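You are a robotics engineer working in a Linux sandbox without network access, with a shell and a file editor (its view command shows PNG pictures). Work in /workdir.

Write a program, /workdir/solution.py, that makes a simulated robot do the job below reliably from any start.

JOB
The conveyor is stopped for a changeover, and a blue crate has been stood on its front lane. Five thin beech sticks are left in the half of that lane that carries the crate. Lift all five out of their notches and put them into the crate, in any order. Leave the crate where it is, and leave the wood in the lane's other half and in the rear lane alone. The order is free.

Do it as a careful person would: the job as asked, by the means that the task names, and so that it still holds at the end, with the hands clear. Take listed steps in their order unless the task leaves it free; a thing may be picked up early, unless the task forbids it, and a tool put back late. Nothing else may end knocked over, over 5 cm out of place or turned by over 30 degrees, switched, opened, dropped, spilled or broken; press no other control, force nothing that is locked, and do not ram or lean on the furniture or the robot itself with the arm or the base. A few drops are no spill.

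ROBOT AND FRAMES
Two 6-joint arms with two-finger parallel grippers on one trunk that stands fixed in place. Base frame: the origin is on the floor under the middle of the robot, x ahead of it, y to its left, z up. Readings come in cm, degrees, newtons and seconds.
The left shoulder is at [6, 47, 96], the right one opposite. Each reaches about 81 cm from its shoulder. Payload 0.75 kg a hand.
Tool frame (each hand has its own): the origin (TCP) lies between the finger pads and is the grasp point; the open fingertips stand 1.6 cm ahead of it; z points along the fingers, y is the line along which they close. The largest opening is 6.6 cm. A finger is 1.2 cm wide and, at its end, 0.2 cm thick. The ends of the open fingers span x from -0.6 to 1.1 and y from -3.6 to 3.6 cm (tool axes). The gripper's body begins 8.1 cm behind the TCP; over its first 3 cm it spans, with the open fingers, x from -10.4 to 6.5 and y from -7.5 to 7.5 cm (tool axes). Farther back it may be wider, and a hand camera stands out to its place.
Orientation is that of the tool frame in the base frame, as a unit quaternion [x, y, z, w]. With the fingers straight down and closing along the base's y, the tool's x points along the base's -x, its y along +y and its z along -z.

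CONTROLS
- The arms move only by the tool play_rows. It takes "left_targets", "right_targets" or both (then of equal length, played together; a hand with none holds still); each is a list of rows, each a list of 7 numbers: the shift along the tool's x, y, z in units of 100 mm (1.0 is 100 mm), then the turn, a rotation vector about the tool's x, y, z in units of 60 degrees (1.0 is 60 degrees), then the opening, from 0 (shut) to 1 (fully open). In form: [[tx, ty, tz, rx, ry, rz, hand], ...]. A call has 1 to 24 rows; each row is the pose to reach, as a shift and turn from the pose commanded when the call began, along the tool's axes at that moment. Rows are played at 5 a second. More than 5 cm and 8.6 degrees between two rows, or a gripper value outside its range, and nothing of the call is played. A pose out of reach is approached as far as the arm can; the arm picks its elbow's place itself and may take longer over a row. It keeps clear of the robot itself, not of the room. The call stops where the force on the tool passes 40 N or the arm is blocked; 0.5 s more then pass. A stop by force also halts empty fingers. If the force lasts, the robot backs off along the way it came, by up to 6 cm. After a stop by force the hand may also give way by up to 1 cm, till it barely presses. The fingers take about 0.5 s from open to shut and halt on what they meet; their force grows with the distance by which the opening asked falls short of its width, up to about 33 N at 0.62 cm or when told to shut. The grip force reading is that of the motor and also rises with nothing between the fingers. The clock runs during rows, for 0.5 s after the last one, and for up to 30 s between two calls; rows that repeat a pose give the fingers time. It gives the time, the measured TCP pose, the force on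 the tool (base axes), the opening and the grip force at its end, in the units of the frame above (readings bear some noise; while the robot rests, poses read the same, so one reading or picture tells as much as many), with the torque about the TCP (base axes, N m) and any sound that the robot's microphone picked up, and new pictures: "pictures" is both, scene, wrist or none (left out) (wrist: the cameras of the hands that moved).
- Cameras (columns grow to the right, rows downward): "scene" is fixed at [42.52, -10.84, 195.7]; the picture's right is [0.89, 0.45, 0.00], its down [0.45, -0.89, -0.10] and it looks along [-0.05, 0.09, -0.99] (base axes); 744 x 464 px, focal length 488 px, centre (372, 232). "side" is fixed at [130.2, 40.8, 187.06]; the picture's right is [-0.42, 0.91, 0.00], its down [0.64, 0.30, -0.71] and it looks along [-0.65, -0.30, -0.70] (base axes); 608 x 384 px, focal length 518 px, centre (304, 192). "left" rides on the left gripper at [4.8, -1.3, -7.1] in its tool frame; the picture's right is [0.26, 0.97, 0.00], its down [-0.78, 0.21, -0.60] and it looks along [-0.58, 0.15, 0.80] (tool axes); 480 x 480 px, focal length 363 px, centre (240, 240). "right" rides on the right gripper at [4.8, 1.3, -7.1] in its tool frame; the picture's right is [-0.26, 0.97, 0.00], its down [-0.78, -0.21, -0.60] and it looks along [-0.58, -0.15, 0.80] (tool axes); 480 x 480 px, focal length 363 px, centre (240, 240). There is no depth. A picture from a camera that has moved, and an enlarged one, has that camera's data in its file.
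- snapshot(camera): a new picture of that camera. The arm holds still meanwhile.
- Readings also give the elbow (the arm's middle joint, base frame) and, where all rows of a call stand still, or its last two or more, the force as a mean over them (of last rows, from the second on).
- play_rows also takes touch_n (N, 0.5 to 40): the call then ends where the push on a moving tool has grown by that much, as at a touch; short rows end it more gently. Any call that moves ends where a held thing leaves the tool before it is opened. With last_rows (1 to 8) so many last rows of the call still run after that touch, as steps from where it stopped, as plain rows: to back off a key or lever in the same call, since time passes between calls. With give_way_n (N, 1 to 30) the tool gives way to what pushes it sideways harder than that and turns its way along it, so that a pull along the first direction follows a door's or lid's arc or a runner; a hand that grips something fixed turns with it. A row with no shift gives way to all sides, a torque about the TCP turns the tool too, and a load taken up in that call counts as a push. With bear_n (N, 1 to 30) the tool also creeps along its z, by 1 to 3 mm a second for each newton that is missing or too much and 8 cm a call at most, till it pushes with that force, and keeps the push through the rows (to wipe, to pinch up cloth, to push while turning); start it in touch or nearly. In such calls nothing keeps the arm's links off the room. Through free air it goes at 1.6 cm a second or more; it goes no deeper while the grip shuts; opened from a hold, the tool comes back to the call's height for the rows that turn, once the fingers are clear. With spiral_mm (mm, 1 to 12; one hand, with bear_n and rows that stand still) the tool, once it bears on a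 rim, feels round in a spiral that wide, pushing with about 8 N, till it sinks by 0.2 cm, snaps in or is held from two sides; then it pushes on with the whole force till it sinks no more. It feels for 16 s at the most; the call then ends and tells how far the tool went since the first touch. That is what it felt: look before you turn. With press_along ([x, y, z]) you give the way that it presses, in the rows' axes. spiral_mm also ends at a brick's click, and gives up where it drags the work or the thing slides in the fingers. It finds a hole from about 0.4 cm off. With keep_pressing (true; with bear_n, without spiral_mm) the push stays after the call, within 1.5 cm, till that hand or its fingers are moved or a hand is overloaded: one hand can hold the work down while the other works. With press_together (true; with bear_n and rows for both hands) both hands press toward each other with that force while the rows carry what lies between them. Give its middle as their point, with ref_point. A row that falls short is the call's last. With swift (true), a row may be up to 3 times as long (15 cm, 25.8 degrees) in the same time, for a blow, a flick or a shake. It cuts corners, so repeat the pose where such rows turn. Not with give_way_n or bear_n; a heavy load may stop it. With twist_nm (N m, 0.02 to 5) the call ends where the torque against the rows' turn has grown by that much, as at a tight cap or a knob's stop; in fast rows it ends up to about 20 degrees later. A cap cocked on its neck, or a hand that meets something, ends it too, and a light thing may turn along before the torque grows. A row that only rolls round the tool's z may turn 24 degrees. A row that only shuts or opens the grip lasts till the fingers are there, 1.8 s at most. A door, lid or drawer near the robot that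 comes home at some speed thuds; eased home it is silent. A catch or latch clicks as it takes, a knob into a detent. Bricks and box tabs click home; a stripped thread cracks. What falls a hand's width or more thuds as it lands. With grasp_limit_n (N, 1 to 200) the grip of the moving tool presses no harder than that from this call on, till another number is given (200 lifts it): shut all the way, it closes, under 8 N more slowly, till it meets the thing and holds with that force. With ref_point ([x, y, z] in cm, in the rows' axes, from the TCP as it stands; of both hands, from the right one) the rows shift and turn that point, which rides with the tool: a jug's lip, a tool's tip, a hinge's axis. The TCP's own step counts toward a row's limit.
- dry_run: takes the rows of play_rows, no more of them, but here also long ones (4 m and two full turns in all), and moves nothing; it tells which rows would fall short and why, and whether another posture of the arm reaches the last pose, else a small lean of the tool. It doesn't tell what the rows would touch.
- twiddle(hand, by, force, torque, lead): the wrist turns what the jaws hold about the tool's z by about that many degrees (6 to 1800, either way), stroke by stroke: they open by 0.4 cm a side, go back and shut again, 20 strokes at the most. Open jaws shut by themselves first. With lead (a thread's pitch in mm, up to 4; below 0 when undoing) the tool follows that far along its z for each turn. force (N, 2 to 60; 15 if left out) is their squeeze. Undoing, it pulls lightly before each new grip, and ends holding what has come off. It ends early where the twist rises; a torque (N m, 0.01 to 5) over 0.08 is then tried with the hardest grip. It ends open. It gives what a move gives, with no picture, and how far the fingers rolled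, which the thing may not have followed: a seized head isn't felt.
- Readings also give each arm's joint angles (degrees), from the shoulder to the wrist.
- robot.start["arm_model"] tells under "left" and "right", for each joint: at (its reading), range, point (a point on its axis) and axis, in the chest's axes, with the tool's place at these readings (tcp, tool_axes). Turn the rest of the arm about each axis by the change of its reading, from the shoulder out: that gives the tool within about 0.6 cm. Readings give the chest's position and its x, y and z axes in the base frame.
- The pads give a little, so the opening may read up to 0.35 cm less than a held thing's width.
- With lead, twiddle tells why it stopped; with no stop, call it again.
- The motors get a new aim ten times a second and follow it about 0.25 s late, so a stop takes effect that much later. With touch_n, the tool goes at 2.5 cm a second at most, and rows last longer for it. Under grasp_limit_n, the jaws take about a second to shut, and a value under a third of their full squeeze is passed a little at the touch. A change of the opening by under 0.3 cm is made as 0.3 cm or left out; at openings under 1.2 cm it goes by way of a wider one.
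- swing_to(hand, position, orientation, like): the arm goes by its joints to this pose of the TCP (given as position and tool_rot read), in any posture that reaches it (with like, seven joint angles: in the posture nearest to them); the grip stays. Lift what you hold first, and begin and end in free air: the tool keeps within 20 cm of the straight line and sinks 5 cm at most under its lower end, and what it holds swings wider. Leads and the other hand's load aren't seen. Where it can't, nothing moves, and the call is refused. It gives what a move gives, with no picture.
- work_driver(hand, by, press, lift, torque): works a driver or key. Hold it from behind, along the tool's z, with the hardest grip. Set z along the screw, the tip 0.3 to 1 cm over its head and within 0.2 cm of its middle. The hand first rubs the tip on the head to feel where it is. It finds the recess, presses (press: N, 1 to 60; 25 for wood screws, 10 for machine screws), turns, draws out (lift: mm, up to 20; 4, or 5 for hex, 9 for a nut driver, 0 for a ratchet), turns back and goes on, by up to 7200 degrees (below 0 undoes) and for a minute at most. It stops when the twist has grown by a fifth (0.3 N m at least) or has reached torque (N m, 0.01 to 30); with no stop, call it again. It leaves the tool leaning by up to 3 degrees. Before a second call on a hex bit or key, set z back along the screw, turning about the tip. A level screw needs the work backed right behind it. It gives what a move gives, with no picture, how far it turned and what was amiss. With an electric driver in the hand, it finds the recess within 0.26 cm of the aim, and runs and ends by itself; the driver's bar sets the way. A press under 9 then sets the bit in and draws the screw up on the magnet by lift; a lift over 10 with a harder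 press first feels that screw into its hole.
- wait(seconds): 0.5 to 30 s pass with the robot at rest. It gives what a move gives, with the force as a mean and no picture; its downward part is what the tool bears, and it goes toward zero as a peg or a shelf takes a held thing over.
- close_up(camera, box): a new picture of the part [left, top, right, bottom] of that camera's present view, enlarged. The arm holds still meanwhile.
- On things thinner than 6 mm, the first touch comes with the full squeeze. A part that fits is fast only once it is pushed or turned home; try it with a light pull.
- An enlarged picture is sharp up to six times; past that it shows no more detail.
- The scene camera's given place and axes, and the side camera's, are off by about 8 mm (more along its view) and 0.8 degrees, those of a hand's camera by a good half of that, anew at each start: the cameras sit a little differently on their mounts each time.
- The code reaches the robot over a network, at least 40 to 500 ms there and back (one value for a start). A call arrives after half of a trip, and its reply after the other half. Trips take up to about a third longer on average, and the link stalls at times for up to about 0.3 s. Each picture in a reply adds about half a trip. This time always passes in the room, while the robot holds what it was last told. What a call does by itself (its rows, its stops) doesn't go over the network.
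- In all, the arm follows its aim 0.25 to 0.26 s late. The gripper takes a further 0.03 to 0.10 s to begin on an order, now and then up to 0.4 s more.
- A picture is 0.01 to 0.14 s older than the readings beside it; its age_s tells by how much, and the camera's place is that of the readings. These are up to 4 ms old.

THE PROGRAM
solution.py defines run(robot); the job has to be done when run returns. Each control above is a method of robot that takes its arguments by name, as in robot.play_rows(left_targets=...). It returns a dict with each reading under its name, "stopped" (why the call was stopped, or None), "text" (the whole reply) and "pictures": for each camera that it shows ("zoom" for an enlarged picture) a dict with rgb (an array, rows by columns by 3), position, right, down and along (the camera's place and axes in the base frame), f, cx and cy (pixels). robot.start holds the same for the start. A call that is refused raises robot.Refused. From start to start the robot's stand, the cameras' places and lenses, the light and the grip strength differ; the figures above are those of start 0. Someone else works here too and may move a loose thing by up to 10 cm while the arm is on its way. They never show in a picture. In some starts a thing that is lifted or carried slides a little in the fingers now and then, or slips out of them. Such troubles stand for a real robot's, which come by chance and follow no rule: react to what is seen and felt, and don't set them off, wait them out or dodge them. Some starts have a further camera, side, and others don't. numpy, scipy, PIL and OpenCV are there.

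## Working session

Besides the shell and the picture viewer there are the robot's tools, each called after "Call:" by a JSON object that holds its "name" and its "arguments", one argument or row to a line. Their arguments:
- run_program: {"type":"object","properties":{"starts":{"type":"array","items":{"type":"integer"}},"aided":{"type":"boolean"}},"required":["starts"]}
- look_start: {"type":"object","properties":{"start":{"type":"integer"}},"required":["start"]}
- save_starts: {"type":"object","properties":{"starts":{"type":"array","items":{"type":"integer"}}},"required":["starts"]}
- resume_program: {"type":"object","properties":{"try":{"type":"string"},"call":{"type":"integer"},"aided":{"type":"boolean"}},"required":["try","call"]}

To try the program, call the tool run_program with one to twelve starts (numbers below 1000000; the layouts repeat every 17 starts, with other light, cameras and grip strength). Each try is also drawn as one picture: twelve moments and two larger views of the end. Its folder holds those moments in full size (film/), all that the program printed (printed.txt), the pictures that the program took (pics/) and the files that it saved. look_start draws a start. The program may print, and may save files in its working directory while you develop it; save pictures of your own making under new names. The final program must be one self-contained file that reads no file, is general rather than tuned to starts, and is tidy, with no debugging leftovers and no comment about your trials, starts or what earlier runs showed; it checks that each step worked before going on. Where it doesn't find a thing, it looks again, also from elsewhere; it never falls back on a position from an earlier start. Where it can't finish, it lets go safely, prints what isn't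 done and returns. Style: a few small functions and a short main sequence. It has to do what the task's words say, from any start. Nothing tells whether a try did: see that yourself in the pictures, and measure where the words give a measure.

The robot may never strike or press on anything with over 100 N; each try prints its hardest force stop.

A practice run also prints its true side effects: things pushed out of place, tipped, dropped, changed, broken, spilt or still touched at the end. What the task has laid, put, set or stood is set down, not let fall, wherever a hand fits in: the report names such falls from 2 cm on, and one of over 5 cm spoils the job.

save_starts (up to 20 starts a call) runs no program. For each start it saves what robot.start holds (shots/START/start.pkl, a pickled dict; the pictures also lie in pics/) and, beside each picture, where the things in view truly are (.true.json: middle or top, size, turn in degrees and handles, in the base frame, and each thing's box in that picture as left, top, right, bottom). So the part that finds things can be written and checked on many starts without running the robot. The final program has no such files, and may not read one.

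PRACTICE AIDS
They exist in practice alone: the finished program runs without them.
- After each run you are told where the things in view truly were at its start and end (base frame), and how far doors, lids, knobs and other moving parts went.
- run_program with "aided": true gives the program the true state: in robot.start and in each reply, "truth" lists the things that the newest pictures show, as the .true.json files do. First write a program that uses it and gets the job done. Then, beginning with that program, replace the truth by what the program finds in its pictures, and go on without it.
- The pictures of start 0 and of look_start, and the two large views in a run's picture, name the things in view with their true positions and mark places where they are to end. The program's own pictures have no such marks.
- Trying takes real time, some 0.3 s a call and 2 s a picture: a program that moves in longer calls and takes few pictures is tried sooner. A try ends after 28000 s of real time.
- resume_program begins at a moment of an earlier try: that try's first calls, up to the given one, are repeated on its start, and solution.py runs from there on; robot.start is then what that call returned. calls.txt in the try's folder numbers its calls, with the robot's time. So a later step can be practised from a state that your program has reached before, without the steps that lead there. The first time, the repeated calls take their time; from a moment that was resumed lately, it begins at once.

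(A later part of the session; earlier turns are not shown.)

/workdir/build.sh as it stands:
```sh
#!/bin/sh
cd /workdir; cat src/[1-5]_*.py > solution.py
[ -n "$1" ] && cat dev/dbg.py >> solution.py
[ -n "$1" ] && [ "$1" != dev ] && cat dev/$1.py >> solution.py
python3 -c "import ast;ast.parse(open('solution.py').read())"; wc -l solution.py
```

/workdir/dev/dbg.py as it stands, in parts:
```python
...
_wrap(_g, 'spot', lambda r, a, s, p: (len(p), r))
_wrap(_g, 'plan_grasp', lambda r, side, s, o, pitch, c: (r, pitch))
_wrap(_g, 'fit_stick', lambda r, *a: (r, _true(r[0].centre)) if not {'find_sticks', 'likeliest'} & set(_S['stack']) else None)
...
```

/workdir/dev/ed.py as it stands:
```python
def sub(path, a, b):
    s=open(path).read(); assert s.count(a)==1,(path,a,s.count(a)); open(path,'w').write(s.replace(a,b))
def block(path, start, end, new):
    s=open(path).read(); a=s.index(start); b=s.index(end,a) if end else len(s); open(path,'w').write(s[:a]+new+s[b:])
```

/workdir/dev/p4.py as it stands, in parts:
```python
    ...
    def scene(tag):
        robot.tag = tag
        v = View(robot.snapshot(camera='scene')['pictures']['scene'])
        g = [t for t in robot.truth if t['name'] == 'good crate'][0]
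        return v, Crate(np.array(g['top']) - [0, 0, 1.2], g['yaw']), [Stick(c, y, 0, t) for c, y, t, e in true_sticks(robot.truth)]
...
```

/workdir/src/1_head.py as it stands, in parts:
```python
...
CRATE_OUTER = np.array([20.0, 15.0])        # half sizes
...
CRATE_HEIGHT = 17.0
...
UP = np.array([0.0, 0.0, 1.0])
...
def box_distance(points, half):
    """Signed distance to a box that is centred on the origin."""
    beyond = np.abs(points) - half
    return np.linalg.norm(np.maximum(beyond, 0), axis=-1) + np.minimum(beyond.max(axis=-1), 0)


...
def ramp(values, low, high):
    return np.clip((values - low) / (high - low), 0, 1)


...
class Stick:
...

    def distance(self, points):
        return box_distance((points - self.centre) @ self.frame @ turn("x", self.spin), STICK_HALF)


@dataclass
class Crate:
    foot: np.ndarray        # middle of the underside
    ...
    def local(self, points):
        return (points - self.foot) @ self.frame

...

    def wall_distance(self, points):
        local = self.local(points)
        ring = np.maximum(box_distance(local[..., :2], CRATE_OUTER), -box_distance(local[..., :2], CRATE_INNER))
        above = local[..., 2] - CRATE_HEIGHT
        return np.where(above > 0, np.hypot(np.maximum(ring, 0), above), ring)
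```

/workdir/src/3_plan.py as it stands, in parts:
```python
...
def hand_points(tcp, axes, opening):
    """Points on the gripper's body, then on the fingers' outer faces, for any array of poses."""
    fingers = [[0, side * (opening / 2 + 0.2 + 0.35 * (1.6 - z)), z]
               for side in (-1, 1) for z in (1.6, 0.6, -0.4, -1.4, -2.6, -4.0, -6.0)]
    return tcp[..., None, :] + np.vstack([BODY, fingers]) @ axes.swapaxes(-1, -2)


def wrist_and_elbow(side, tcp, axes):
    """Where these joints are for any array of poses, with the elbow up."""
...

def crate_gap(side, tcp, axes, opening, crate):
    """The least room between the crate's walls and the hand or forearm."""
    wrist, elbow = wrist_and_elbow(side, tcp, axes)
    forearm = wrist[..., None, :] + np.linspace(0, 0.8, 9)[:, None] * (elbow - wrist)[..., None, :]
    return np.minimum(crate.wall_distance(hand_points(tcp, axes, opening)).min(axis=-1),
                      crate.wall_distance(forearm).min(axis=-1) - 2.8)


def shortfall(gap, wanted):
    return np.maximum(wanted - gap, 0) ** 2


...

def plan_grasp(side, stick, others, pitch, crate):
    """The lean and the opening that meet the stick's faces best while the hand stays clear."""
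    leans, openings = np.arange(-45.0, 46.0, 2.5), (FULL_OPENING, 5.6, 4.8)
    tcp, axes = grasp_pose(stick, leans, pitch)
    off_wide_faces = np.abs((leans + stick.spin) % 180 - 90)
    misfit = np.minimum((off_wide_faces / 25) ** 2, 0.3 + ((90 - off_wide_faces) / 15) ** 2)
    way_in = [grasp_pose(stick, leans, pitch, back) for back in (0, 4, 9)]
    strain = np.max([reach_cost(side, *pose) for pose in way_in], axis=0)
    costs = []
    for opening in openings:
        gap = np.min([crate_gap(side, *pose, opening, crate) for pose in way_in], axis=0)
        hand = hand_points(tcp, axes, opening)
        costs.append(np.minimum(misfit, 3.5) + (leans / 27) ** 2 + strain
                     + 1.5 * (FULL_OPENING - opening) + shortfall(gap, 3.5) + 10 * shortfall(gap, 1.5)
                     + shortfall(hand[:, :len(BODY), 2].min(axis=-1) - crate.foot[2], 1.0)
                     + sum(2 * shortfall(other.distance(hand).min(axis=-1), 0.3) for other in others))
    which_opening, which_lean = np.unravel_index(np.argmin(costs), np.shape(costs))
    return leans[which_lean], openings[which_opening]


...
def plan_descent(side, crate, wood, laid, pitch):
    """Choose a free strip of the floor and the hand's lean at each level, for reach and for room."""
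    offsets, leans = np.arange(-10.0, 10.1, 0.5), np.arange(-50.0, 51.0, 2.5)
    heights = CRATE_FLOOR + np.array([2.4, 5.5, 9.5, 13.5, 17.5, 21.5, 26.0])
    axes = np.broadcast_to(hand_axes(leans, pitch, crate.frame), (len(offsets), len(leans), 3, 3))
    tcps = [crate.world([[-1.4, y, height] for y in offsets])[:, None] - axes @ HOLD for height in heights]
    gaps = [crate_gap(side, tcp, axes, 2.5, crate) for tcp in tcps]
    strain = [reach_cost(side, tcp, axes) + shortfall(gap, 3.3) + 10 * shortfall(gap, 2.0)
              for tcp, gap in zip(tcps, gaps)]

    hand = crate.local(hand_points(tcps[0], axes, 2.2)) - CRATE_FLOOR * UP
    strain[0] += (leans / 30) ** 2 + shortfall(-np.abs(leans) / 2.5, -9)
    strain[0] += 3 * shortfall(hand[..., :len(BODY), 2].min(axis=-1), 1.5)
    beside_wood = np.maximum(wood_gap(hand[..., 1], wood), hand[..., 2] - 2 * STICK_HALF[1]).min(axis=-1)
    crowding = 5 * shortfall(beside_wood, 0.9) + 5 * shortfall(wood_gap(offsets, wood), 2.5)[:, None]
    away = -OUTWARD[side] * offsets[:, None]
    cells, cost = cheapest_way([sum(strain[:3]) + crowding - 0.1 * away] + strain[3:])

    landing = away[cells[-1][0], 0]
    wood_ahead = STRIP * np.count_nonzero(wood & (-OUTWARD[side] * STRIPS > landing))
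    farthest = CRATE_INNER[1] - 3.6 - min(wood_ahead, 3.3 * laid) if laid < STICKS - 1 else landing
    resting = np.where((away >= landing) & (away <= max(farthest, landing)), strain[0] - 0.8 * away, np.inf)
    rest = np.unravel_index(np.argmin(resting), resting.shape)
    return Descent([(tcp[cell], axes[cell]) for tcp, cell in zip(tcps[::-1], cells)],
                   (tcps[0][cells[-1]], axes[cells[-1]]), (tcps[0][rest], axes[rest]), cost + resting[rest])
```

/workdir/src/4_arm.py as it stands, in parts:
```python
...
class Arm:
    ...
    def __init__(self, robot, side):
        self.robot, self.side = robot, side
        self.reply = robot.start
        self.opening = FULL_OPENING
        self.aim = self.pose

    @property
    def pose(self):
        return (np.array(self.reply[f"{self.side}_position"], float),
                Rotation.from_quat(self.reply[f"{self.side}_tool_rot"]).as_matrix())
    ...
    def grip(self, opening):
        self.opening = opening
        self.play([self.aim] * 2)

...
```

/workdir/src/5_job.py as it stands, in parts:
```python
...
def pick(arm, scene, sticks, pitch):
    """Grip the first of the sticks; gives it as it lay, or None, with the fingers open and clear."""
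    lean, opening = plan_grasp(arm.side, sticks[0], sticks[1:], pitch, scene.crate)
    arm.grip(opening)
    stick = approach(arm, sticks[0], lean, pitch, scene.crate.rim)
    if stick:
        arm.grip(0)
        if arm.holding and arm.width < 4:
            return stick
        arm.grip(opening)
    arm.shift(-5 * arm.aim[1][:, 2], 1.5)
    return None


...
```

```bash
cd /workdir && for s in 207 211; do echo == $s; sed -n '/NEAR/,$p' runs/019_start$s/trace.txt | grep -v "places\|calibrate\| spot \|crate_under\|line_up\|set_down" | cut -c1-150 | head -64; done
```

```text
== 207
NEAR False
#125 fetch left 2 -> False
  #131 likeliest [[[50.6,15.8,73.8],1.6,-1.3,43.0] 0.95] err[1.0,-1.6,1.3] y0 t135 e3.6
  #132 plan_grasp [10.0 6.6] 12
   #136 likeliest [[[50.4,15.8,72.7],1.4,0.6,57.1] 0.88] err[0.8,-1.6,0.2] y0 t135 e3.6
   !#137 t178 [pick approach] left [49.6,16.6,84.9] w 6.6 the force on the tool passed its limit []
   !#138 t180 [pick approach] left [50.2,16.2,85.2] w 6.6 the force on the tool passed its limit []
   !#139 t181 [pick approach] left [50.4,16.0,85.2] w 6.6 the force on the tool passed its limit []
 #140 pick False w 6.6
#140 fetch left 2 -> False
  #146 likeliest [[[52.4,15.4,73.1],1.0,1.8,137.0] 1.02] err[2.8,-2.0,0.6] y0 t135 e3.6
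  #147 plan_grasp [-15.0 6.6] 12
   #151 likeliest [[[52.4,15.4,73.1],1.0,1.8,137.0] 0.0] err[2.8,-2.0,0.6] y0 t135 e3.6
 #152 pick False w 6.6
#152 fetch left 2 -> False
   !#153 t202 [] left [50.0,12.1,98.2] w 6.6  [left hand out of reach, approached as far as the arm can: row 5 (row 5: the arm ]
  #158 likeliest [[[50.6,15.6,73.9],2.3,-3.9,136.1] 1.16] err[1.0,-1.8,1.4] y0 t135 e3.6
  #159 plan_grasp [-15.0 6.6] 12
   #163 likeliest [[[50.6,15.6,73.9],2.3,-3.9,136.1] 0.0] err[1.0,-1.8,1.4] y0 t135 e3.6
 #164 pick False w 6.6
#164 fetch left 2 -> False
  #170 likeliest [[[50.6,15.6,73.7],2.6,-5.0,135.7] 1.14] err[1.0,-1.8,1.2] y0 t135 e3.6
  #171 plan_grasp [-15.0 6.6] 12
   #175 likeliest [[[50.6,15.6,73.7],2.6,-5.0,135.7] 0.0] err[1.0,-1.8,1.2] y0 t135 e3.6
 #176 pick False w 6.6
#176 fetch left 2 -> False
  #182 likeliest [[[49.0,-28.8,71.7],0.2,-0.1,43.2] 0.96] err[-0.4,0.0,-0.8] y0 t45 e3.6
  #183 plan_grasp [10.0 6.6] 12
   #187 likeliest [[[49.1,-29.3,72.1],-0.3,-0.3,43.8] 1.01] err[-0.3,-0.5,-0.4] y0 t45 e3.6
   #189 likeliest [[[49.4,-29.3,72.1],-0.8,0.7,43.6] 1.03] err[0.0,-0.5,-0.4] y0 t45 e3.6
 #191 pick True w 1.56
NEAR False
#197 fetch right 2 -> False
  #203 likeliest [[[48.4,-17.2,73.1],3.7,5.2,136.8] 1.02] err[-0.6,-0.0,-1.0] y4 t136 e6.7
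  #204 plan_grasp [-27.5 4.8] 12
   #208 likeliest [[[48.3,-17.0,74.0],2.8,4.8,135.7] 1.02] err[-0.7,0.2,-0.1] y4 t136 e6.7
   #210 likeliest [[[48.6,-17.2,74.2],3.5,6.8,135.1] 1.02] err[-0.4,0.0,0.1] y4 t136 e6.7
 #212 pick True w 1.83
    #217 likeliest [[[41.9,2.8,100.2],-0.4,-3.8,119.0] 1.06] err[0.1,0.3,0.6] y-1 t119 e4.0
#250 fetch right 2 -> True
  #255 likeliest [[[49.1,-35.4,71.9],0.2,0.7,44.4] 0.97] err[-0.5,0.2,-0.6] y0 t45 e3.6
  #256 plan_grasp [17.5 6.6] 12
   #260 likeliest [[[49.0,-36.0,72.3],-0.6,0.6,45.3] 0.95] err[-0.6,-0.4,-0.2] y0 t45 e3.6
   #262 likeliest [[[49.3,-36.0,72.2],-0.7,0.5,44.3] 0.94] err[-0.3,-0.4,-0.3] y0 t45 e3.6
 #264 pick True w 1.59
    #269 likeliest [[[42.1,0.6,101.1],-0.8,-2.0,116.0] 0.91] err[0.1,0.3,0.3] y-1 t115 e4.4
#302 fetch right 3 -> True
#311 fetch right 4 -> None
  #317 likeliest [[[50.5,15.7,74.1],2.2,-2.9,133.9] 1.12] err[0.9,-1.7,1.6] y0 t135 e3.6
  #318 plan_grasp [-10.0 6.6] 12
   #322 likeliest [[[50.0,18.6,75.3],1.1,-2.3,140.8] 0.08] err[0.4,1.2,2.8] y0 t135 e3.6
 #323 pick False w 6.6
#323 fetch left 4 -> False
  #329 likeliest [[[50.5,15.7,74.4],2.0,-2.4,135.4] 1.1] err[0.9,-1.7,1.9] y0 t135 e3.6
  #330 plan_grasp [-10.0 6.6] 12
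   #334 likeliest [[[50.3,18.5,75.6],0.7,-1.7,142.3] 0.1] err[0.7,1.1,3.1] y0 t135 e3.6
 #335 pick False w 6.6
#335 fetch left 4 -> False
  #341 likeliest [[[50.5,15.6,73.9],2.4,-4.3,138.0] 1.13] err[0.9,-1.8,1.4] y0 t135 e3.6
  #342 plan_grasp [7.5 6.6] 12
   #346 likeliest [[[49.9,15.3,73.2],1.7,-2.1,134.9] 1.07] err[0.3,-2.1,0.7] y0 t135 e3.6
   !#347 t480 [pick approach] left [48.7,16.1,85.4] w 6.6 the force on the tool passed its limit []
   !#348 t482 [pick approach] left [49.2,15.7,85.5] w 6.6 the force on the tool passed its limit []
   !#349 t483 [pick approach] left [49.3,15.6,85.5] w 6.6 the force on the tool passed its limit []
== 211
NEAR False
#121 fetch left 2 -> False
  #127 likeliest [[[53.3,12.1,71.3],-0.6,1.1,42.8] 0.97] err[-1.1,-1.2,-1.2] y0 t45 e3.6
  #128 plan_grasp [17.5 4.8] 24
   #132 likeliest [[[54.1,13.7,72.1],0.7,0.5,45.3] 0.93] err[-0.3,0.4,-0.4] y0 t45 e3.6
   !#133 t230 [pick approach] left [51.5,13.8,83.4] w 4.73 the force on the tool passed its limit []
   !#134 t232 [pick approach] left [51.9,13.7,83.4] w 4.78 the force on the tool passed its limit []
   !#135 t234 [pick approach] left [52.2,13.7,83.5] w 4.78 the force on the tool passed its limit []
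 #136 pick False w 4.85
#136 fetch left 2 -> False
 #139 follow MOVED [[48.5,-5.5,73.5],-2.8] err[0.8,-0.0,-0.3]
  #142 likeliest [[[53.3,12.2,71.2],-0.9,1.3,43.3] 0.96] err[-1.1,-1.1,-1.3] y0 t45 e3.6
  #143 plan_grasp [35.0 4.8] 24
   #147 likeliest [[[53.7,13.5,73.2],0.5,0.5,45.6] 0.89] err[-0.7,0.2,0.7] y0 t45 e3.6
   #149 likeliest [[[54.0,13.6,73.2],0.5,1.1,47.4] 0.9] err[-0.4,0.3,0.7] y0 t45 e3.6
 #151 pick True w 1.85
    #156 likeliest [[[48.1,-3.8,98.7],-1.2,-4.2,58.7] 0.84] err[0.1,-0.1,-0.3] y-1 t59 e5.7
#188 fetch left 2 -> True
#197 fetch left 3 -> None
  #203 likeliest [[[54.0,-33.3,72.5],-1.9,-0.6,45.2] 1.02] err[-0.4,0.5,-0.0] y0 t45 e3.6
  #204 plan_grasp [5.0 6.6] 12
   #208 likeliest [[[54.1,-33.9,72.4],-2.4,-0.0,45.8] 1.02] err[-0.3,-0.1,-0.1] y0 t45 e3.6
   #210 likeliest [[[54.3,-34.1,72.5],-2.7,0.2,45.7] 1.04] err[-0.1,-0.3,0.0] y0 t45 e3.6
 #212 pick True w 1.62
    #217 likeliest [[[47.3,-3.8,99.5],-4.2,-6.8,109.5] 0.95] err[0.1,-0.2,-0.2] y-5 t109 e7.6
#247 fetch right 3 -> True
  #252 likeliest [[[54.2,-39.9,72.8],-2.0,0.2,47.7] 0.99] err[-0.4,0.7,0.3] y0 t45 e3.6
  #253 plan_grasp [22.5 6.6] 12
   #257 likeliest [[[54.3,-40.5,72.3],-3.1,1.9,47.7] 0.9] err[-0.3,0.1,-0.2] y0 t45 e3.6
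   #259 likeliest [[[54.2,-40.8,72.3],-2.8,0.9,47.2] 0.9] err[-0.4,-0.2,-0.2] y0 t45 e3.6
 #261 pick True w 1.84
NEAR False
#267 fetch right 4 -> False
  #273 likeliest [[[53.2,-21.6,74.2],1.3,4.6,-26.6] 0.95] err[-0.6,0.4,0.1] y3 t152 e5.7
  #274 plan_grasp [7.5 6.6] 12
   #278 likeliest [[[53.2,-21.6,74.2],1.3,4.6,-26.6] 0.0] err[-0.6,0.4,0.1] y3 t152 e5.7
 #279 pick False w 6.6
#279 fetch right 4 -> False
  #285 likeliest [[[53.2,-21.6,74.2],1.4,4.8,152.8] 0.94] err[-0.6,0.4,0.1] y3 t152 e5.7
  #286 plan_grasp [7.5 6.6] 12
   #290 likeliest [[[53.2,-21.6,74.2],1.4,4.8,152.8] 0.0] err[-0.6,0.4,0.1] y3 t152 e5.7
 #291 pick False w 6.6
#291 fetch right 4 -> False
  #297 likeliest [[[53.2,-21.6,74.1],1.3,4.5,152.9] 0.95] err[-0.6,0.4,0.0] y3 t152 e5.7
  #298 plan_grasp [7.5 6.6] 12
   #302 likeliest [[[53.2,-21.6,74.1],1.3,4.5,152.9] 0.0] err[-0.6,0.4,0.0] y3 t152 e5.7
 #303 pick False w 6.6
#303 fetch right 4 -> False
  #309 likeliest [[[53.2,-21.6,74.2],1.4,4.6,152.8] 0.97] err[-0.6,0.4,0.1] y3 t152 e5.7
  #310 plan_grasp [7.5 6.6] 12
   #314 likeliest [[[53.2,-21.6,74.2],1.4,4.6,152.8] 0.0] err[-0.6,0.4,0.1] y3 t152 e5.7
 #315 pick False w 6.6
#315 fetch right 4 -> False
  #321 likeliest [[[53.2,-21.6,74.1],1.3,4.4,-26.4] 0.95] err[-0.6,0.4,0.0] y3 t152 e5.7
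  #322 plan_grasp [7.5 6.6] 12
   #326 likeliest [[[53.2,-21.6,74.1],1.3,4.4,-26.4] 0.0] err[-0.6,0.4,0.0] y3 t152 e5.7
 #327 pick False w 6.6
#327 fetch right 4 -> False
#337 fetch left 4 -> None
  #343 likeliest [[[53.2,-21.6,74.2],1.3,4.8,152.1] 0.95] err[-0.6,0.4,0.1] y3 t152 e5.7
  #344 plan_grasp [7.5 6.6] 12
   #348 likeliest [[[53.2,-21.6,74.2],1.3,4.8,152.1] 0.0] err[-0.6,0.4,0.1] y3 t152 e5.7
 #349 pick False w 6.6
#349 fetch right 4 -> False
```

```bash
cd /workdir && cat > /tmp/e.py <<'E'
import sys; sys.path.insert(0,'dev')
from ed import *
H,S,P,A,J='src/1_head.py','src/2_see.py','src/3_plan.py','src/4_arm.py','src/5_job.py'
sub(H,'''    def wall_distance(self, points):
''','''    def distance(self, points):
        """Signed distance to the crate, taken as a solid block."""
        return box_distance(self.local(points) - CRATE_HEIGHT / 2 * UP, [*CRATE_OUTER, CRATE_HEIGHT / 2])

    def wall_distance(self, points):
''')
block(P,'def crate_gap(','def shortfall(','''def clearance(side, tcp, axes, opening, distance):
    """The least room between the hand or forearm and an obstacle, which is given by its distance function."""
    wrist, elbow = wrist_and_elbow(side, tcp, axes)
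    forearm = wrist[..., None, :] + np.linspace(0, 0.8, 9)[:, None] * (elbow - wrist)[..., None, :]
    return np.minimum(distance(hand_points(tcp, axes, opening)).min(axis=-1), distance(forearm).min(axis=-1) - 2.8)


''')
sub(P,'crate_gap(side, *pose, opening, crate)','clearance(side, *pose, opening, crate.distance)')
sub(P,'crate_gap(side, tcp, axes, 2.5, crate)','clearance(side, tcp, axes, 2.5, crate.wall_distance)')
E
python3 /tmp/e.py; cat > /tmp/a.py <<'E'
import sys; sys.path.insert(0,'dev')
from off import *
for cx,cy in ((42,1.5),(47,-3.5),(52,-3.5)):
  c=Crate(np.array([cx,cy,73.8]),0)
  for side,ys in (('left',(14.5,16.8,19,21,23.6,30.3,37.1)),('right',(-16.8,-19,-23.6,-30.3,-37.1))):
    for spin in (45,135,0):
      print(cx,side,spin,[plan_grasp(side,Stick(np.array([cx+7.5,cy+y,72.5]),0,0,spin),[],12 if cx<45 else 24,c) for y in ys].__repr__().replace('np.float64',''))
E
python3 /tmp/a.py
```

```text
42 left 45 [((42.5), 4.8), ((45.0), 4.8), ((32.5), 4.8), ((30.0), 6.6), ((25.0), 6.6), ((25.0), 6.6), ((25.0), 6.6)]
42 left 135 [((42.5), 4.8), ((45.0), 4.8), ((32.5), 4.8), ((30.0), 6.6), ((30.0), 6.6), ((-12.5), 6.6), ((-25.0), 6.6)]
42 left 0 [((42.5), 4.8), ((45.0), 4.8), ((32.5), 4.8), ((25.0), 6.6), ((12.5), 6.6), ((0.0), 6.6), ((0.0), 6.6)]
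42 right 45 [((-45.0), 4.8), ((-32.5), 4.8), ((-30.0), 6.6), ((12.5), 6.6), ((25.0), 6.6)]
42 right 135 [((-45.0), 4.8), ((-32.5), 4.8), ((-25.0), 6.6), ((-25.0), 6.6), ((-25.0), 6.6)]
42 right 0 [((-45.0), 4.8), ((-32.5), 4.8), ((-12.5), 6.6), ((0.0), 6.6), ((0.0), 6.6)]
47 left 45 [((45.0), 4.8), ((45.0), 4.8), ((35.0), 4.8), ((30.0), 6.6), ((17.5), 6.6), ((10.0), 6.6), ((17.5), 6.6)]
47 left 135 [((45.0), 4.8), ((45.0), 4.8), ((35.0), 4.8), ((30.0), 6.6), ((15.0), 6.6), ((-12.5), 6.6), ((-15.0), 6.6)]
47 left 0 [((45.0), 4.8), ((45.0), 4.8), ((35.0), 4.8), ((30.0), 6.6), ((12.5), 6.6), ((0.0), 6.6), ((0.0), 6.6)]
47 right 45 [((-45.0), 4.8), ((-35.0), 4.8), ((-25.0), 6.6), ((12.5), 6.6), ((15.0), 6.6)]
47 right 135 [((-45.0), 4.8), ((-35.0), 4.8), ((-22.5), 6.6), ((-17.5), 6.6), ((-15.0), 6.6)]
47 right 0 [((-45.0), 4.8), ((-35.0), 4.8), ((-10.0), 6.6), ((0.0), 6.6), ((2.5), 6.6)]
52 left 45 [((45.0), 4.8), ((45.0), 4.8), ((35.0), 4.8), ((30.0), 6.6), ((17.5), 6.6), ((15.0), 6.6), ((15.0), 6.6)]
52 left 135 [((45.0), 4.8), ((45.0), 4.8), ((35.0), 4.8), ((30.0), 6.6), ((22.5), 6.6), ((-12.5), 6.6), ((-15.0), 6.6)]
52 left 0 [((45.0), 4.8), ((45.0), 4.8), ((35.0), 4.8), ((30.0), 6.6), ((12.5), 6.6), ((0.0), 6.6), ((0.0), 6.6)]
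52 right 45 [((-45.0), 4.8), ((-35.0), 4.8), ((-22.5), 6.6), ((12.5), 6.6), ((15.0), 6.6)]
52 right 135 [((-45.0), 4.8), ((-35.0), 4.8), ((-17.5), 6.6), ((-15.0), 6.6), ((-15.0), 6.6)]
52 right 0 [((-45.0), 4.8), ((-35.0), 4.8), ((-12.5), 6.6), ((0.0), 6.6), ((0.0), 6.6)]
```

```bash
cd /workdir && cat > /tmp/e.py <<'E'
import sys; sys.path.insert(0,'dev')
from ed import *
H,S,P,A,J='src/1_head.py','src/2_see.py','src/3_plan.py','src/4_arm.py','src/5_job.py'
sub(P,'''def plan_grasp(side, stick, others, pitch, crate):
    """The lean and the opening that meet the stick's faces best while the hand stays clear."""''',
'''def plan_grasp(side, stick, others, pitch, crate, missed):
    """The lean and the opening that meet the stick's faces best while the hand stays clear.

    Leans like those that have just `missed` it are less welcome.
    """''')
sub(P,'''    costs = []
    for opening in openings:''','''    repeat = sum(1 - ramp(np.abs(leans - lean), 5, 15) for lean in missed)
    costs = []
    for opening in openings:''')
sub(P,'(leans / 27) ** 2 + strain\n','(leans / 27) ** 2 + strain + repeat\n')
sub(A,'''        self.aim = self.pose

    @property
    def pose''','''        self.aim = self.pose
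        self.missed = []        # the leans of the grasps that failed since the last good one

    @property
    def pose''')
sub(J,'pitch, scene.crate)\n    arm.grip(opening)','pitch, scene.crate, arm.missed)\n    arm.grip(opening)')
sub(J,'''arm.width < 4:
            return stick
        arm.grip(opening)
''','''arm.width < 4:
            arm.missed.clear()
            return stick
        arm.grip(opening)
    arm.missed.append(lean)
''')
sub('dev/dbg.py','lambda r, side, s, o, pitch, c: (r, pitch)','lambda r, side, s, o, pitch, *_: (r, pitch)')
E
python3 /tmp/e.py; ./build.sh near
```

```text
886 solution.py
```

Call:
{"name": "run_program", "arguments": {
  "starts": [207,211,225,248],
  "aided": true
}}

```text
start 207: the program ran to its end; ended at 456 s after 334 calls; force stops 0; side effects: none; picture: runs/020_start207/film.png
truly, at the start (base frame, cm): thin beech stretcher middle [49.5, 25.1, 72.5], turned 0.0 degrees; good crate top [42.0, 1.5, 75.0], turned 0.0 degrees; thin beech stretcher middle [49.6, 31.8, 72.5], turned 0.0 degrees; thin beech stretcher middle [49.4, 38.6, 72.5], turned 0.0 degrees; stained beech stretcher middle [49.4, -28.8, 72.5], turned 0.0 degrees; thin beech stretcher middle [49.6, -35.6, 72.5], turned 0.0 degrees; blue crate middle [42.0, 1.5, 82.3], turned 0.0 degrees
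truly, at the end (base frame, cm): thin beech stretcher middle [42.1, -3.3, 76.6], turned 1.0 degrees; good crate top [41.6, 1.2, 75.0], turned 0.0 degrees; thin beech stretcher middle [42.0, -5.8, 76.6], turned -1.0 degrees; thin beech stretcher middle [41.0, -8.9, 76.6], turned -4.0 degrees; stained beech stretcher middle [41.0, 7.4, 75.9], turned 5.0 degrees; thin beech stretcher middle [41.4, 2.1, 76.6], turned 2.0 degrees; pressure knob middle [27.5, -55.7, 70.5], turned to 1440.0 degrees (shut 0.0, open 1440.0)
truly, parts that move: pressure knob turns from 0 (shut) to 1440 (open) degrees: 1440 at the start, 1440 to 1440 on the way, 1440 at the end; walking beam slides from 0 (shut) to 67 (open) mm: 0 at the start, 0 to 0 on the way, 0 at the end; beam lift slides from 0 (shut) to 61 (open) mm: -0 at the start, -0 to -0 on the way, -0 at the end
All five sticks are in the crate.

start 211: the program ran to its end; ended at 527 s after 300 calls; force stops 0; side effects: none; picture: runs/020_start211/film.png
truly, at the start (base frame, cm): thin beech stretcher middle [54.5, 20.1, 72.5], turned 0.0 degrees; good crate top [47.0, -3.5, 75.0], turned 0.0 degrees; thin beech stretcher middle [54.6, 26.8, 72.5], turned 0.0 degrees; thin beech stretcher middle [54.4, 33.6, 72.5], turned 0.0 degrees; stained beech stretcher middle [54.4, -33.8, 72.5], turned 0.0 degrees; thin beech stretcher middle [54.6, -40.6, 72.5], turned 0.0 degrees; blue crate middle [47.0, -3.5, 82.3], turned 0.0 degrees
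truly, at the end (base frame, cm): thin beech stretcher middle [45.1, -7.1, 76.6], turned -4.0 degrees; good crate top [46.9, -3.7, 75.0], turned -1.0 degrees; thin beech stretcher middle [45.2, -12.6, 76.6], turned -1.0 degrees; thin beech stretcher middle [43.6, -15.2, 75.9], turned -1.0 degrees; stained beech stretcher middle [44.8, 4.1, 76.6], turned 0.0 degrees; thin beech stretcher middle [45.5, -0.5, 76.6], turned 3.0 degrees; pressure knob middle [32.5, -60.7, 70.5], turned to 1440.0 degrees (shut 0.0, open 1440.0)
truly, parts that move: pressure knob turns from 0 (shut) to 1440 (open) degrees: 1440 at the start, 1440 to 1440 on the way, 1440 at the end; walking beam slides from 0 (shut) to 67 (open) mm: 0 at the start, 0 to 0 on the way, 0 at the end; beam lift slides from 0 (shut) to 61 (open) mm: -0 at the start, -0 to -0 on the way, -0 at the end
All five sticks are in the crate.

start 225: the program ran to its end; ended at 440 s after 307 calls; force stops 0; side effects: none; picture: runs/020_start225/film.png
truly, at the start (base frame, cm): thin beech stretcher middle [54.5, 20.1, 72.5], turned 0.0 degrees; good crate top [47.0, -3.5, 75.0], turned 0.0 degrees; thin beech stretcher middle [54.6, 26.8, 72.5], turned 0.0 degrees; thin beech stretcher middle [54.5, 33.5, 72.5], turned 0.0 degrees; stained beech stretcher middle [54.4, -33.9, 72.5], turned 0.0 degrees; thin beech stretcher middle [54.5, -40.6, 72.5], turned 0.0 degrees; blue crate middle [47.0, -3.5, 82.3], turned 0.0 degrees
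truly, at the end (base frame, cm): thin beech stretcher middle [44.8, -6.5, 76.6], turned 2.0 degrees; good crate top [46.8, -3.4, 75.0], turned 0.0 degrees; thin beech stretcher middle [45.4, -10.6, 76.6], turned -3.0 degrees; thin beech stretcher middle [44.9, -13.6, 75.9], turned -4.0 degrees; stained beech stretcher middle [46.3, 4.2, 75.9], turned 1.0 degrees; thin beech stretcher middle [46.5, -0.7, 76.6], turned 1.0 degrees
truly, parts that move: walking beam slides from 0 (shut) to 67 (open) mm: 0 at the start, 0 to 0 on the way, 0 at the end; beam lift slides from 0 (shut) to 61 (open) mm: -0 at the start, -0 to -0 on the way, -0 at the end; pressure knob turns from 0 (shut) to 1440 (open) degrees: 1440 at the start, 1440 to 1440 on the way, 1440 at the end
All five sticks are in the crate.

start 248: the program ran to its end; ended at 426 s after 302 calls; force stops 0; side effects: none; picture: runs/020_start248/film.png
truly, at the start (base frame, cm): thin beech stretcher middle [54.5, 20.1, 72.5], turned 0.0 degrees; good crate top [47.0, -3.5, 75.0], turned 0.0 degrees; thin beech stretcher middle [54.6, 26.8, 72.5], turned 0.0 degrees; thin beech stretcher middle [54.4, 33.6, 72.5], turned 0.0 degrees; stained beech stretcher middle [54.4, -33.8, 72.5], turned 0.0 degrees; thin beech stretcher middle [54.6, -40.6, 72.5], turned 0.0 degrees; blue crate middle [47.0, -3.5, 82.3], turned 0.0 degrees
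truly, at the end (base frame, cm): thin beech stretcher middle [44.5, -8.4, 76.6], turned 2.0 degrees; good crate top [46.8, -3.9, 75.0], turned -1.0 degrees; thin beech stretcher middle [45.1, -13.5, 76.6], turned -1.0 degrees; thin beech stretcher middle [44.7, -15.9, 76.6], turned -2.0 degrees; stained beech stretcher middle [44.8, 2.5, 76.6], turned -2.0 degrees; thin beech stretcher middle [45.5, -2.0, 76.6], turned 0.0 degrees; pressure knob middle [32.5, -60.7, 70.5], turned to 1440.0 degrees (shut 0.0, open 1440.0)
truly, parts that move: walking beam slides from 0 (shut) to 67 (open) mm: 0 at the start, 0 to 0 on the way, 0 at the end; beam lift slides from 0 (shut) to 61 (open) mm: -0 at the start, -0 to -0 on the way, -0 at the end; pressure knob turns from 0 (shut) to 1440 (open) degrees: 1440 at the start, 1440 to 1440 on the way, 1440 at the end
All five sticks are in the crate.
```

```bash
cd /workdir && ./build.sh dev
```

```text
873 solution.py
```

Call:
{"name": "run_program", "arguments": {
  "starts": [301,302,303,304,305,306,307,308,309,310,317,334],
  "aided": true
}}

```text
start 301: the program ran to its end; ended at 367 s after 270 calls; force stops 0; side effects: none; picture: runs/021_start301/film.png
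truly, at the start (base frame, cm): thin beech stretcher middle [54.5, 20.1, 72.5], turned 0.0 degrees; good crate top [47.0, -3.5, 75.0], turned 0.0 degrees; thin beech stretcher middle [54.6, 26.8, 72.5], turned 0.0 degrees; thin beech stretcher middle [54.5, 33.5, 72.5], turned 0.0 degrees; stained beech stretcher middle [54.4, -33.9, 72.5], turned 0.0 degrees; thin beech stretcher middle [54.5, -40.6, 72.5], turned 0.0 degrees; blue crate middle [47.0, -3.5, 82.3], turned 0.0 degrees
truly, at the end (base frame, cm): thin beech stretcher middle [44.4, -5.9, 76.6], turned -1.0 degrees; good crate top [46.7, -3.2, 75.0], turned 0.0 degrees; thin beech stretcher middle [44.7, -10.8, 76.6], turned -1.0 degrees; thin beech stretcher middle [45.1, -12.9, 76.6], turned -1.0 degrees; stained beech stretcher middle [45.0, 3.7, 76.6], turned -4.0 degrees; thin beech stretcher middle [46.1, -0.8, 76.6], turned -2.0 degrees
truly, parts that move: walking beam slides from 0 (shut) to 67 (open) mm: 0 at the start, 0 to 0 on the way, 0 at the end; beam lift slides from 0 (shut) to 61 (open) mm: -0 at the start, -0 to -0 on the way, -0 at the end; pressure knob turns from 0 (shut) to 1440 (open) degrees: 1440 at the start, 1440 to 1440 on the way, 1440 at the end
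All five sticks are in the crate.

start 302: the program ran to its end; ended at 354 s after 280 calls; force stops 0; side effects: none; picture: runs/021_start302/film.png
truly, at the start (base frame, cm): thin beech stretcher middle [54.5, 25.1, 72.5], turned 0.0 degrees; good crate top [47.0, 1.5, 75.0], turned 0.0 degrees; thin beech stretcher middle [54.6, 31.8, 72.5], turned 0.0 degrees; thin beech stretcher middle [54.4, 38.6, 72.5], turned 0.0 degrees; stained beech stretcher middle [54.4, -28.8, 72.5], turned 0.0 degrees; thin beech stretcher middle [54.6, -35.6, 72.5], turned 0.0 degrees; blue crate middle [47.0, 1.5, 82.3], turned 0.0 degrees
truly, at the end (base frame, cm): thin beech stretcher middle [45.9, -1.6, 75.9], turned 2.0 degrees; good crate top [46.7, 1.8, 75.0], turned 0.0 degrees; thin beech stretcher middle [46.2, -5.2, 76.6], turned -2.0 degrees; thin beech stretcher middle [45.8, -8.1, 76.6], turned 1.0 degrees; stained beech stretcher middle [45.0, 9.0, 76.6], turned -2.0 degrees; thin beech stretcher middle [45.3, 3.8, 76.6], turned -1.0 degrees; pressure knob middle [32.5, -55.7, 70.5], turned to 1440.0 degrees (shut 0.0, open 1440.0)
truly, parts that move: pressure knob turns from 0 (shut) to 1440 (open) degrees: 1440 at the start, 1440 to 1440 on the way, 1440 at the end; walking beam slides from 0 (shut) to 67 (open) mm: 0 at the start, 0 to 0 on the way, 0 at the end; beam lift slides from 0 (shut) to 61 (open) mm: -0 at the start, -0 to -0 on the way, -0 at the end
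All five sticks are in the crate.

start 303: the program ran to its end; ended at 356 s after 271 calls; force stops 0; side effects: none; picture: runs/021_start303/film.png
truly, at the start (base frame, cm): thin beech stretcher middle [54.5, 25.1, 72.5], turned 0.0 degrees; good crate top [47.0, 1.5, 75.0], turned 0.0 degrees; thin beech stretcher middle [54.6, 31.8, 72.5], turned 0.0 degrees; thin beech stretcher middle [54.4, 38.6, 72.5], turned 0.0 degrees; stained beech stretcher middle [54.4, -28.8, 72.5], turned 0.0 degrees; thin beech stretcher middle [54.6, -35.6, 72.5], turned 0.0 degrees; blue crate middle [47.0, 1.5, 82.3], turned 0.0 degrees
truly, at the end (base frame, cm): thin beech stretcher middle [45.4, -3.4, 76.6], turned -3.0 degrees; good crate top [46.8, 1.7, 75.0], turned 0.0 degrees; thin beech stretcher middle [45.6, -6.4, 76.6], turned 0.0 degrees; thin beech stretcher middle [45.5, -8.3, 76.6], turned 0.0 degrees; stained beech stretcher middle [45.0, 7.4, 76.6], turned -1.0 degrees; thin beech stretcher middle [45.0, 2.7, 76.6], turned 0.0 degrees; pressure knob middle [32.5, -55.7, 70.5], turned to 1440.0 degrees (shut 0.0, open 1440.0)
truly, parts that move: pressure knob turns from 0 (shut) to 1440 (open) degrees: 1440 at the start, 1440 to 1440 on the way, 1440 at the end; walking beam slides from 0 (shut) to 67 (open) mm: 0 at the start, 0 to 0 on the way, 0 at the end; beam lift slides from 0 (shut) to 61 (open) mm: -0 at the start, -0 to -0 on the way, -0 at the end
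All five sticks are in the crate.

start 304: the program ran to its end; ended at 444 s after 280 calls; force stops 0; side effects: none; picture: runs/021_start304/film.png
truly, at the start (base frame, cm): thin beech stretcher middle [54.5, 25.1, 72.5], turned 0.0 degrees; good crate top [47.0, 1.5, 75.0], turned 0.0 degrees; thin beech stretcher middle [54.6, 31.8, 72.5], turned 0.0 degrees; thin beech stretcher middle [54.5, 38.5, 72.5], turned 0.0 degrees; stained beech stretcher middle [54.4, -28.9, 72.5], turned 0.0 degrees; thin beech stretcher middle [54.6, -35.6, 72.5], turned 0.0 degrees; blue crate middle [47.0, 1.5, 82.3], turned 0.0 degrees
truly, at the end (base frame, cm): thin beech stretcher middle [45.1, -0.7, 75.9], turned -3.0 degrees; good crate top [46.8, 1.3, 75.0], turned 0.0 degrees; thin beech stretcher middle [44.5, -5.7, 75.9], turned -4.0 degrees; thin beech stretcher middle [44.6, -9.4, 76.6], turned 0.0 degrees; stained beech stretcher middle [49.4, 9.9, 76.6], turned -3.0 degrees; thin beech stretcher middle [42.8, 3.8, 76.6], turned -3.0 degrees; pressure knob middle [32.5, -55.7, 70.5], turned to 1440.0 degrees (shut 0.0, open 1440.0)
truly, parts that move: pressure knob turns from 0 (shut) to 1440 (open) degrees: 1440 at the start, 1440 to 1440 on the way, 1440 at the end; walking beam slides from 0 (shut) to 67 (open) mm: 0 at the start, 0 to 0 on the way, 0 at the end; beam lift slides from 0 (shut) to 61 (open) mm: -0 at the start, -0 to -0 on the way, -0 at the end
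All five sticks are in the crate.

start 305: the program ran to its end; ended at 421 s after 258 calls; force stops 0; side effects: none; picture: runs/021_start305/film.png
truly, at the start (base frame, cm): thin beech stretcher middle [54.5, 25.1, 72.5], turned 0.0 degrees; good crate top [47.0, 1.5, 75.0], turned 0.0 degrees; thin beech stretcher middle [54.6, 31.8, 72.5], turned 0.0 degrees; thin beech stretcher middle [54.5, 38.5, 72.5], turned 0.0 degrees; stained beech stretcher middle [54.4, -28.9, 72.5], turned 0.0 degrees; thin beech stretcher middle [54.6, -35.6, 72.5], turned 0.0 degrees; blue crate middle [47.0, 1.5, 82.3], turned 0.0 degrees
truly, at the end (base frame, cm): thin beech stretcher middle [44.8, -3.6, 76.6], turned 3.0 degrees; good crate top [46.4, 2.7, 75.0], turned -1.0 degrees; thin beech stretcher middle [44.9, -6.3, 76.6], turned 0.0 degrees; thin beech stretcher middle [45.2, -8.4, 76.6], turned -1.0 degrees; stained beech stretcher middle [50.3, 7.4, 76.6], turned -1.0 degrees; thin beech stretcher middle [45.3, 1.9, 76.6], turned 1.0 degrees; pressure knob middle [32.5, -55.7, 70.5], turned to 1440.0 degrees (shut 0.0, open 1440.0)
truly, parts that move: pressure knob turns from 0 (shut) to 1440 (open) degrees: 1440 at the start, 1440 to 1440 on the way, 1440 at the end; walking beam slides from 0 (shut) to 67 (open) mm: 0 at the start, 0 to 0 on the way, 0 at the end; beam lift slides from 0 (shut) to 61 (open) mm: -0 at the start, -0 to -0 on the way, -0 at the end
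All five sticks are in the crate.

start 306: the program ran to its end; ended at 348 s after 268 calls; force stops 0; side effects: none; picture: runs/021_start306/film.png
truly, at the start (base frame, cm): thin beech stretcher middle [49.5, 25.1, 72.5], turned 0.0 degrees; good crate top [42.0, 1.5, 75.0], turned 0.0 degrees; thin beech stretcher middle [49.6, 31.8, 72.5], turned 0.0 degrees; thin beech stretcher middle [49.4, 38.6, 72.5], turned 0.0 degrees; stained beech stretcher middle [49.4, -28.8, 72.5], turned 0.0 degrees; thin beech stretcher middle [49.6, -35.6, 72.5], turned 0.0 degrees; blue crate middle [42.0, 1.5, 82.3], turned 0.0 degrees
truly, at the end (base frame, cm): thin beech stretcher middle [40.9, -1.0, 76.6], turned -3.0 degrees; good crate top [41.8, 1.4, 75.0], turned 0.0 degrees; thin beech stretcher middle [41.1, -8.7, 76.6], turned -1.0 degrees; thin beech stretcher middle [40.1, -6.0, 75.9], turned -1.0 degrees; stained beech stretcher middle [39.4, 9.6, 76.6], turned 3.0 degrees; thin beech stretcher middle [40.3, 5.1, 76.6], turned 5.0 degrees; pressure knob middle [27.5, -55.7, 70.5], turned to 1440.0 degrees (shut 0.0, open 1440.0)
truly, parts that move: pressure knob turns from 0 (shut) to 1440 (open) degrees: 1440 at the start, 1440 to 1440 on the way, 1440 at the end; walking beam slides from 0 (shut) to 67 (open) mm: 0 at the start, 0 to 0 on the way, 0 at the end; beam lift slides from 0 (shut) to 61 (open) mm: -0 at the start, -0 to -0 on the way, -0 at the end
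All five sticks are in the crate.

start 307: the program ran to its end; ended at 420 s after 260 calls; force stops 0; side effects: none; picture: runs/021_start307/film.png
truly, at the start (base frame, cm): thin beech stretcher middle [54.5, 20.1, 72.5], turned 0.0 degrees; good crate top [47.0, -3.5, 75.0], turned 0.0 degrees; thin beech stretcher middle [54.6, 26.8, 72.5], turned 0.0 degrees; thin beech stretcher middle [54.5, 33.5, 72.5], turned 0.0 degrees; stained beech stretcher middle [54.4, -33.9, 72.5], turned 0.0 degrees; thin beech stretcher middle [54.5, -40.6, 72.5], turned 0.0 degrees; blue crate middle [47.0, -3.5, 82.3], turned 0.0 degrees
truly, at the end (base frame, cm): thin beech stretcher middle [46.0, -5.7, 76.6], turned 2.0 degrees; good crate top [46.7, -3.3, 75.0], turned 0.0 degrees; thin beech stretcher middle [45.5, -10.6, 76.6], turned -4.0 degrees; thin beech stretcher middle [45.4, -13.4, 76.6], turned -7.0 degrees; stained beech stretcher middle [45.7, 4.3, 75.9], turned -2.0 degrees; thin beech stretcher middle [45.5, -0.4, 76.6], turned -1.0 degrees
truly, parts that move: walking beam slides from 0 (shut) to 67 (open) mm: 0 at the start, 0 to 0 on the way, 0 at the end; beam lift slides from 0 (shut) to 61 (open) mm: -0 at the start, -0 to -0 on the way, -0 at the end; pressure knob turns from 0 (shut) to 1440 (open) degrees: 1440 at the start, 1440 to 1440 on the way, 1440 at the end
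All five sticks are in the crate.

start 308: the program ran to its end; ended at 348 s after 268 calls; force stops 0; side effects: none; picture: runs/021_start308/film.png
truly, at the start (base frame, cm): thin beech stretcher middle [54.5, 25.1, 72.5], turned 0.0 degrees; good crate top [47.0, 1.5, 75.0], turned 0.0 degrees; thin beech stretcher middle [54.6, 31.8, 72.5], turned 0.0 degrees; thin beech stretcher middle [54.4, 38.6, 72.5], turned 0.0 degrees; stained beech stretcher middle [54.4, -28.8, 72.5], turned 0.0 degrees; thin beech stretcher middle [54.6, -35.6, 72.5], turned 0.0 degrees; blue crate middle [47.0, 1.5, 82.3], turned 0.0 degrees
truly, at the end (base frame, cm): thin beech stretcher middle [45.1, -3.8, 76.6], turned 1.0 degrees; good crate top [46.7, 1.6, 75.0], turned 0.0 degrees; thin beech stretcher middle [45.5, -8.2, 76.6], turned 0.0 degrees; thin beech stretcher middle [45.3, -10.7, 76.6], turned 0.0 degrees; stained beech stretcher middle [45.0, 7.1, 75.9], turned -5.0 degrees; thin beech stretcher middle [45.1, 1.8, 76.6], turned -5.0 degrees; pressure knob middle [32.5, -55.7, 70.5], turned to 1440.0 degrees (shut 0.0, open 1440.0)
truly, parts that move: pressure knob turns from 0 (shut) to 1440 (open) degrees: 1440 at the start, 1440 to 1440 on the way, 1440 at the end; walking beam slides from 0 (shut) to 67 (open) mm: 0 at the start, 0 to 0 on the way, 0 at the end; beam lift slides from 0 (shut) to 61 (open) mm: -0 at the start, -0 to -0 on the way, -0 at the end
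All five sticks are in the crate.

start 309: the program ran to its end; ended at 400 s after 264 calls; force stops 0; side effects: none; picture: runs/021_start309/film.png
truly, at the start (base frame, cm): thin beech stretcher middle [49.5, 25.1, 72.5], turned 0.0 degrees; good crate top [42.0, 1.5, 75.0], turned 0.0 degrees; thin beech stretcher middle [49.6, 31.8, 72.5], turned 0.0 degrees; thin beech stretcher middle [49.4, 38.6, 72.5], turned 0.0 degrees; stained beech stretcher middle [49.4, -28.8, 72.5], turned 0.0 degrees; thin beech stretcher middle [49.6, -35.6, 72.5], turned 0.0 degrees; blue crate middle [42.0, 1.5, 82.3], turned 0.0 degrees
truly, at the end (base frame, cm): thin beech stretcher middle [39.9, -0.8, 76.6], turned 3.0 degrees; good crate top [41.8, 1.6, 75.0], turned 0.0 degrees; thin beech stretcher middle [40.4, -4.5, 76.6], turned -1.0 degrees; thin beech stretcher middle [40.5, -10.0, 76.6], turned -3.0 degrees; stained beech stretcher middle [39.6, 9.4, 76.6], turned -2.0 degrees; thin beech stretcher middle [39.6, 4.6, 76.6], turned 0.0 degrees; pressure knob middle [27.5, -55.7, 70.5], turned to 1440.0 degrees (shut 0.0, open 1440.0)
truly, parts that move: pressure knob turns from 0 (shut) to 1440 (open) degrees: 1440 at the start, 1440 to 1440 on the way, 1440 at the end; walking beam slides from 0 (shut) to 67 (open) mm: 0 at the start, 0 to 0 on the way, 0 at the end; beam lift slides from 0 (shut) to 61 (open) mm: -0 at the start, -0 to -0 on the way, -0 at the end
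All five sticks are in the crate.

start 310: the program ran to its end; ended at 395 s after 303 calls; force stops 0; side effects: none; picture: runs/021_start310/film.png
truly, at the start (base frame, cm): thin beech stretcher middle [54.5, 20.1, 72.5], turned 0.0 degrees; good crate top [47.0, -3.5, 75.0], turned 0.0 degrees; thin beech stretcher middle [54.6, 26.8, 72.5], turned 0.0 degrees; thin beech stretcher middle [54.5, 33.5, 72.5], turned 0.0 degrees; stained beech stretcher middle [54.4, -33.9, 72.5], turned 0.0 degrees; thin beech stretcher middle [54.5, -40.6, 72.5], turned 0.0 degrees; blue crate middle [47.0, -3.5, 82.3], turned 0.0 degrees
truly, at the end (base frame, cm): thin beech stretcher middle [44.4, -7.3, 76.6], turned 1.0 degrees; good crate top [46.7, -3.1, 75.0], turned 0.0 degrees; thin beech stretcher middle [44.9, -11.2, 76.6], turned -6.0 degrees; thin beech stretcher middle [44.6, -13.6, 76.6], turned -8.0 degrees; stained beech stretcher middle [44.8, 2.6, 76.6], turned 0.0 degrees; thin beech stretcher middle [43.7, -2.2, 76.6], turned 1.0 degrees
truly, parts that move: walking beam slides from 0 (shut) to 67 (open) mm: 0 at the start, 0 to 0 on the way, 0 at the end; beam lift slides from 0 (shut) to 61 (open) mm: -0 at the start, -0 to -0 on the way, -0 at the end; pressure knob turns from 0 (shut) to 1440 (open) degrees: 1440 at the start, 1440 to 1440 on the way, 1440 at the end
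All five sticks are in the crate.

start 317: the program ran to its end; ended at 344 s after 254 calls; force stops 0; side effects: none; picture: runs/021_start317/film.png
truly, at the start (base frame, cm): thin beech stretcher middle [59.5, 20.1, 72.5], turned 0.0 degrees; good crate top [52.0, -3.5, 75.0], turned 0.0 degrees; thin beech stretcher middle [59.6, 26.8, 72.5], turned 0.0 degrees; thin beech stretcher middle [59.5, 33.5, 72.5], turned 0.0 degrees; stained beech stretcher middle [59.4, -33.9, 72.5], turned 0.0 degrees; thin beech stretcher middle [59.5, -40.6, 72.5], turned 0.0 degrees; blue crate middle [52.0, -3.5, 82.3], turned 0.0 degrees
truly, at the end (base frame, cm): thin beech stretcher middle [48.2, -4.8, 76.6], turned -7.0 degrees; good crate top [51.5, -2.8, 75.0], turned 0.0 degrees; thin beech stretcher middle [49.8, -11.3, 76.6], turned 1.0 degrees; thin beech stretcher middle [48.7, -14.1, 76.6], turned 1.0 degrees; stained beech stretcher middle [49.4, 4.9, 76.6], turned -1.0 degrees; thin beech stretcher middle [50.2, 1.7, 75.9], turned -3.0 degrees
truly, parts that move: walking beam slides from 0 (shut) to 67 (open) mm: 0 at the start, 0 to 0 on the way, 0 at the end; beam lift slides from 0 (shut) to 61 (open) mm: -0 at the start, -0 to -0 on the way, -0 at the end; pressure knob turns from 0 (shut) to 1440 (open) degrees: 1440 at the start, 1440 to 1440 on the way, 1440 at the end
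All five sticks are in the crate.

start 334: the program ran to its end; ended at 366 s after 247 calls; force stops 0; side effects: none; picture: runs/021_start334/film.png
truly, at the start (base frame, cm): thin beech stretcher middle [59.5, 20.1, 72.5], turned 0.0 degrees; good crate top [52.0, -3.5, 75.0], turned 0.0 degrees; thin beech stretcher middle [59.6, 26.8, 72.5], turned 0.0 degrees; thin beech stretcher middle [59.5, 33.5, 72.5], turned 0.0 degrees; stained beech stretcher middle [59.4, -33.9, 72.5], turned 0.0 degrees; thin beech stretcher middle [59.5, -40.6, 72.5], turned 0.0 degrees; blue crate middle [52.0, -3.5, 82.3], turned 0.0 degrees
truly, at the end (base frame, cm): thin beech stretcher middle [50.1, -6.7, 76.6], turned 1.0 degrees; good crate top [51.6, -3.3, 75.0], turned 0.0 degrees; thin beech stretcher middle [49.6, -10.3, 76.6], turned -4.0 degrees; thin beech stretcher middle [49.5, -12.7, 76.6], turned -5.0 degrees; stained beech stretcher middle [50.4, 4.1, 75.9], turned 3.0 degrees; thin beech stretcher middle [50.6, -1.0, 76.6], turned 0.0 degrees
truly, parts that move: walking beam slides from 0 (shut) to 67 (open) mm: 0 at the start, 0 to 0 on the way, 0 at the end; beam lift slides from 0 (shut) to 61 (open) mm: -0 at the start, -0 to -0 on the way, -0 at the end; pressure knob turns from 0 (shut) to 1440 (open) degrees: 1440 at the start, 1440 to 1440 on the way, 1440 at the end
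All five sticks are in the crate.
```

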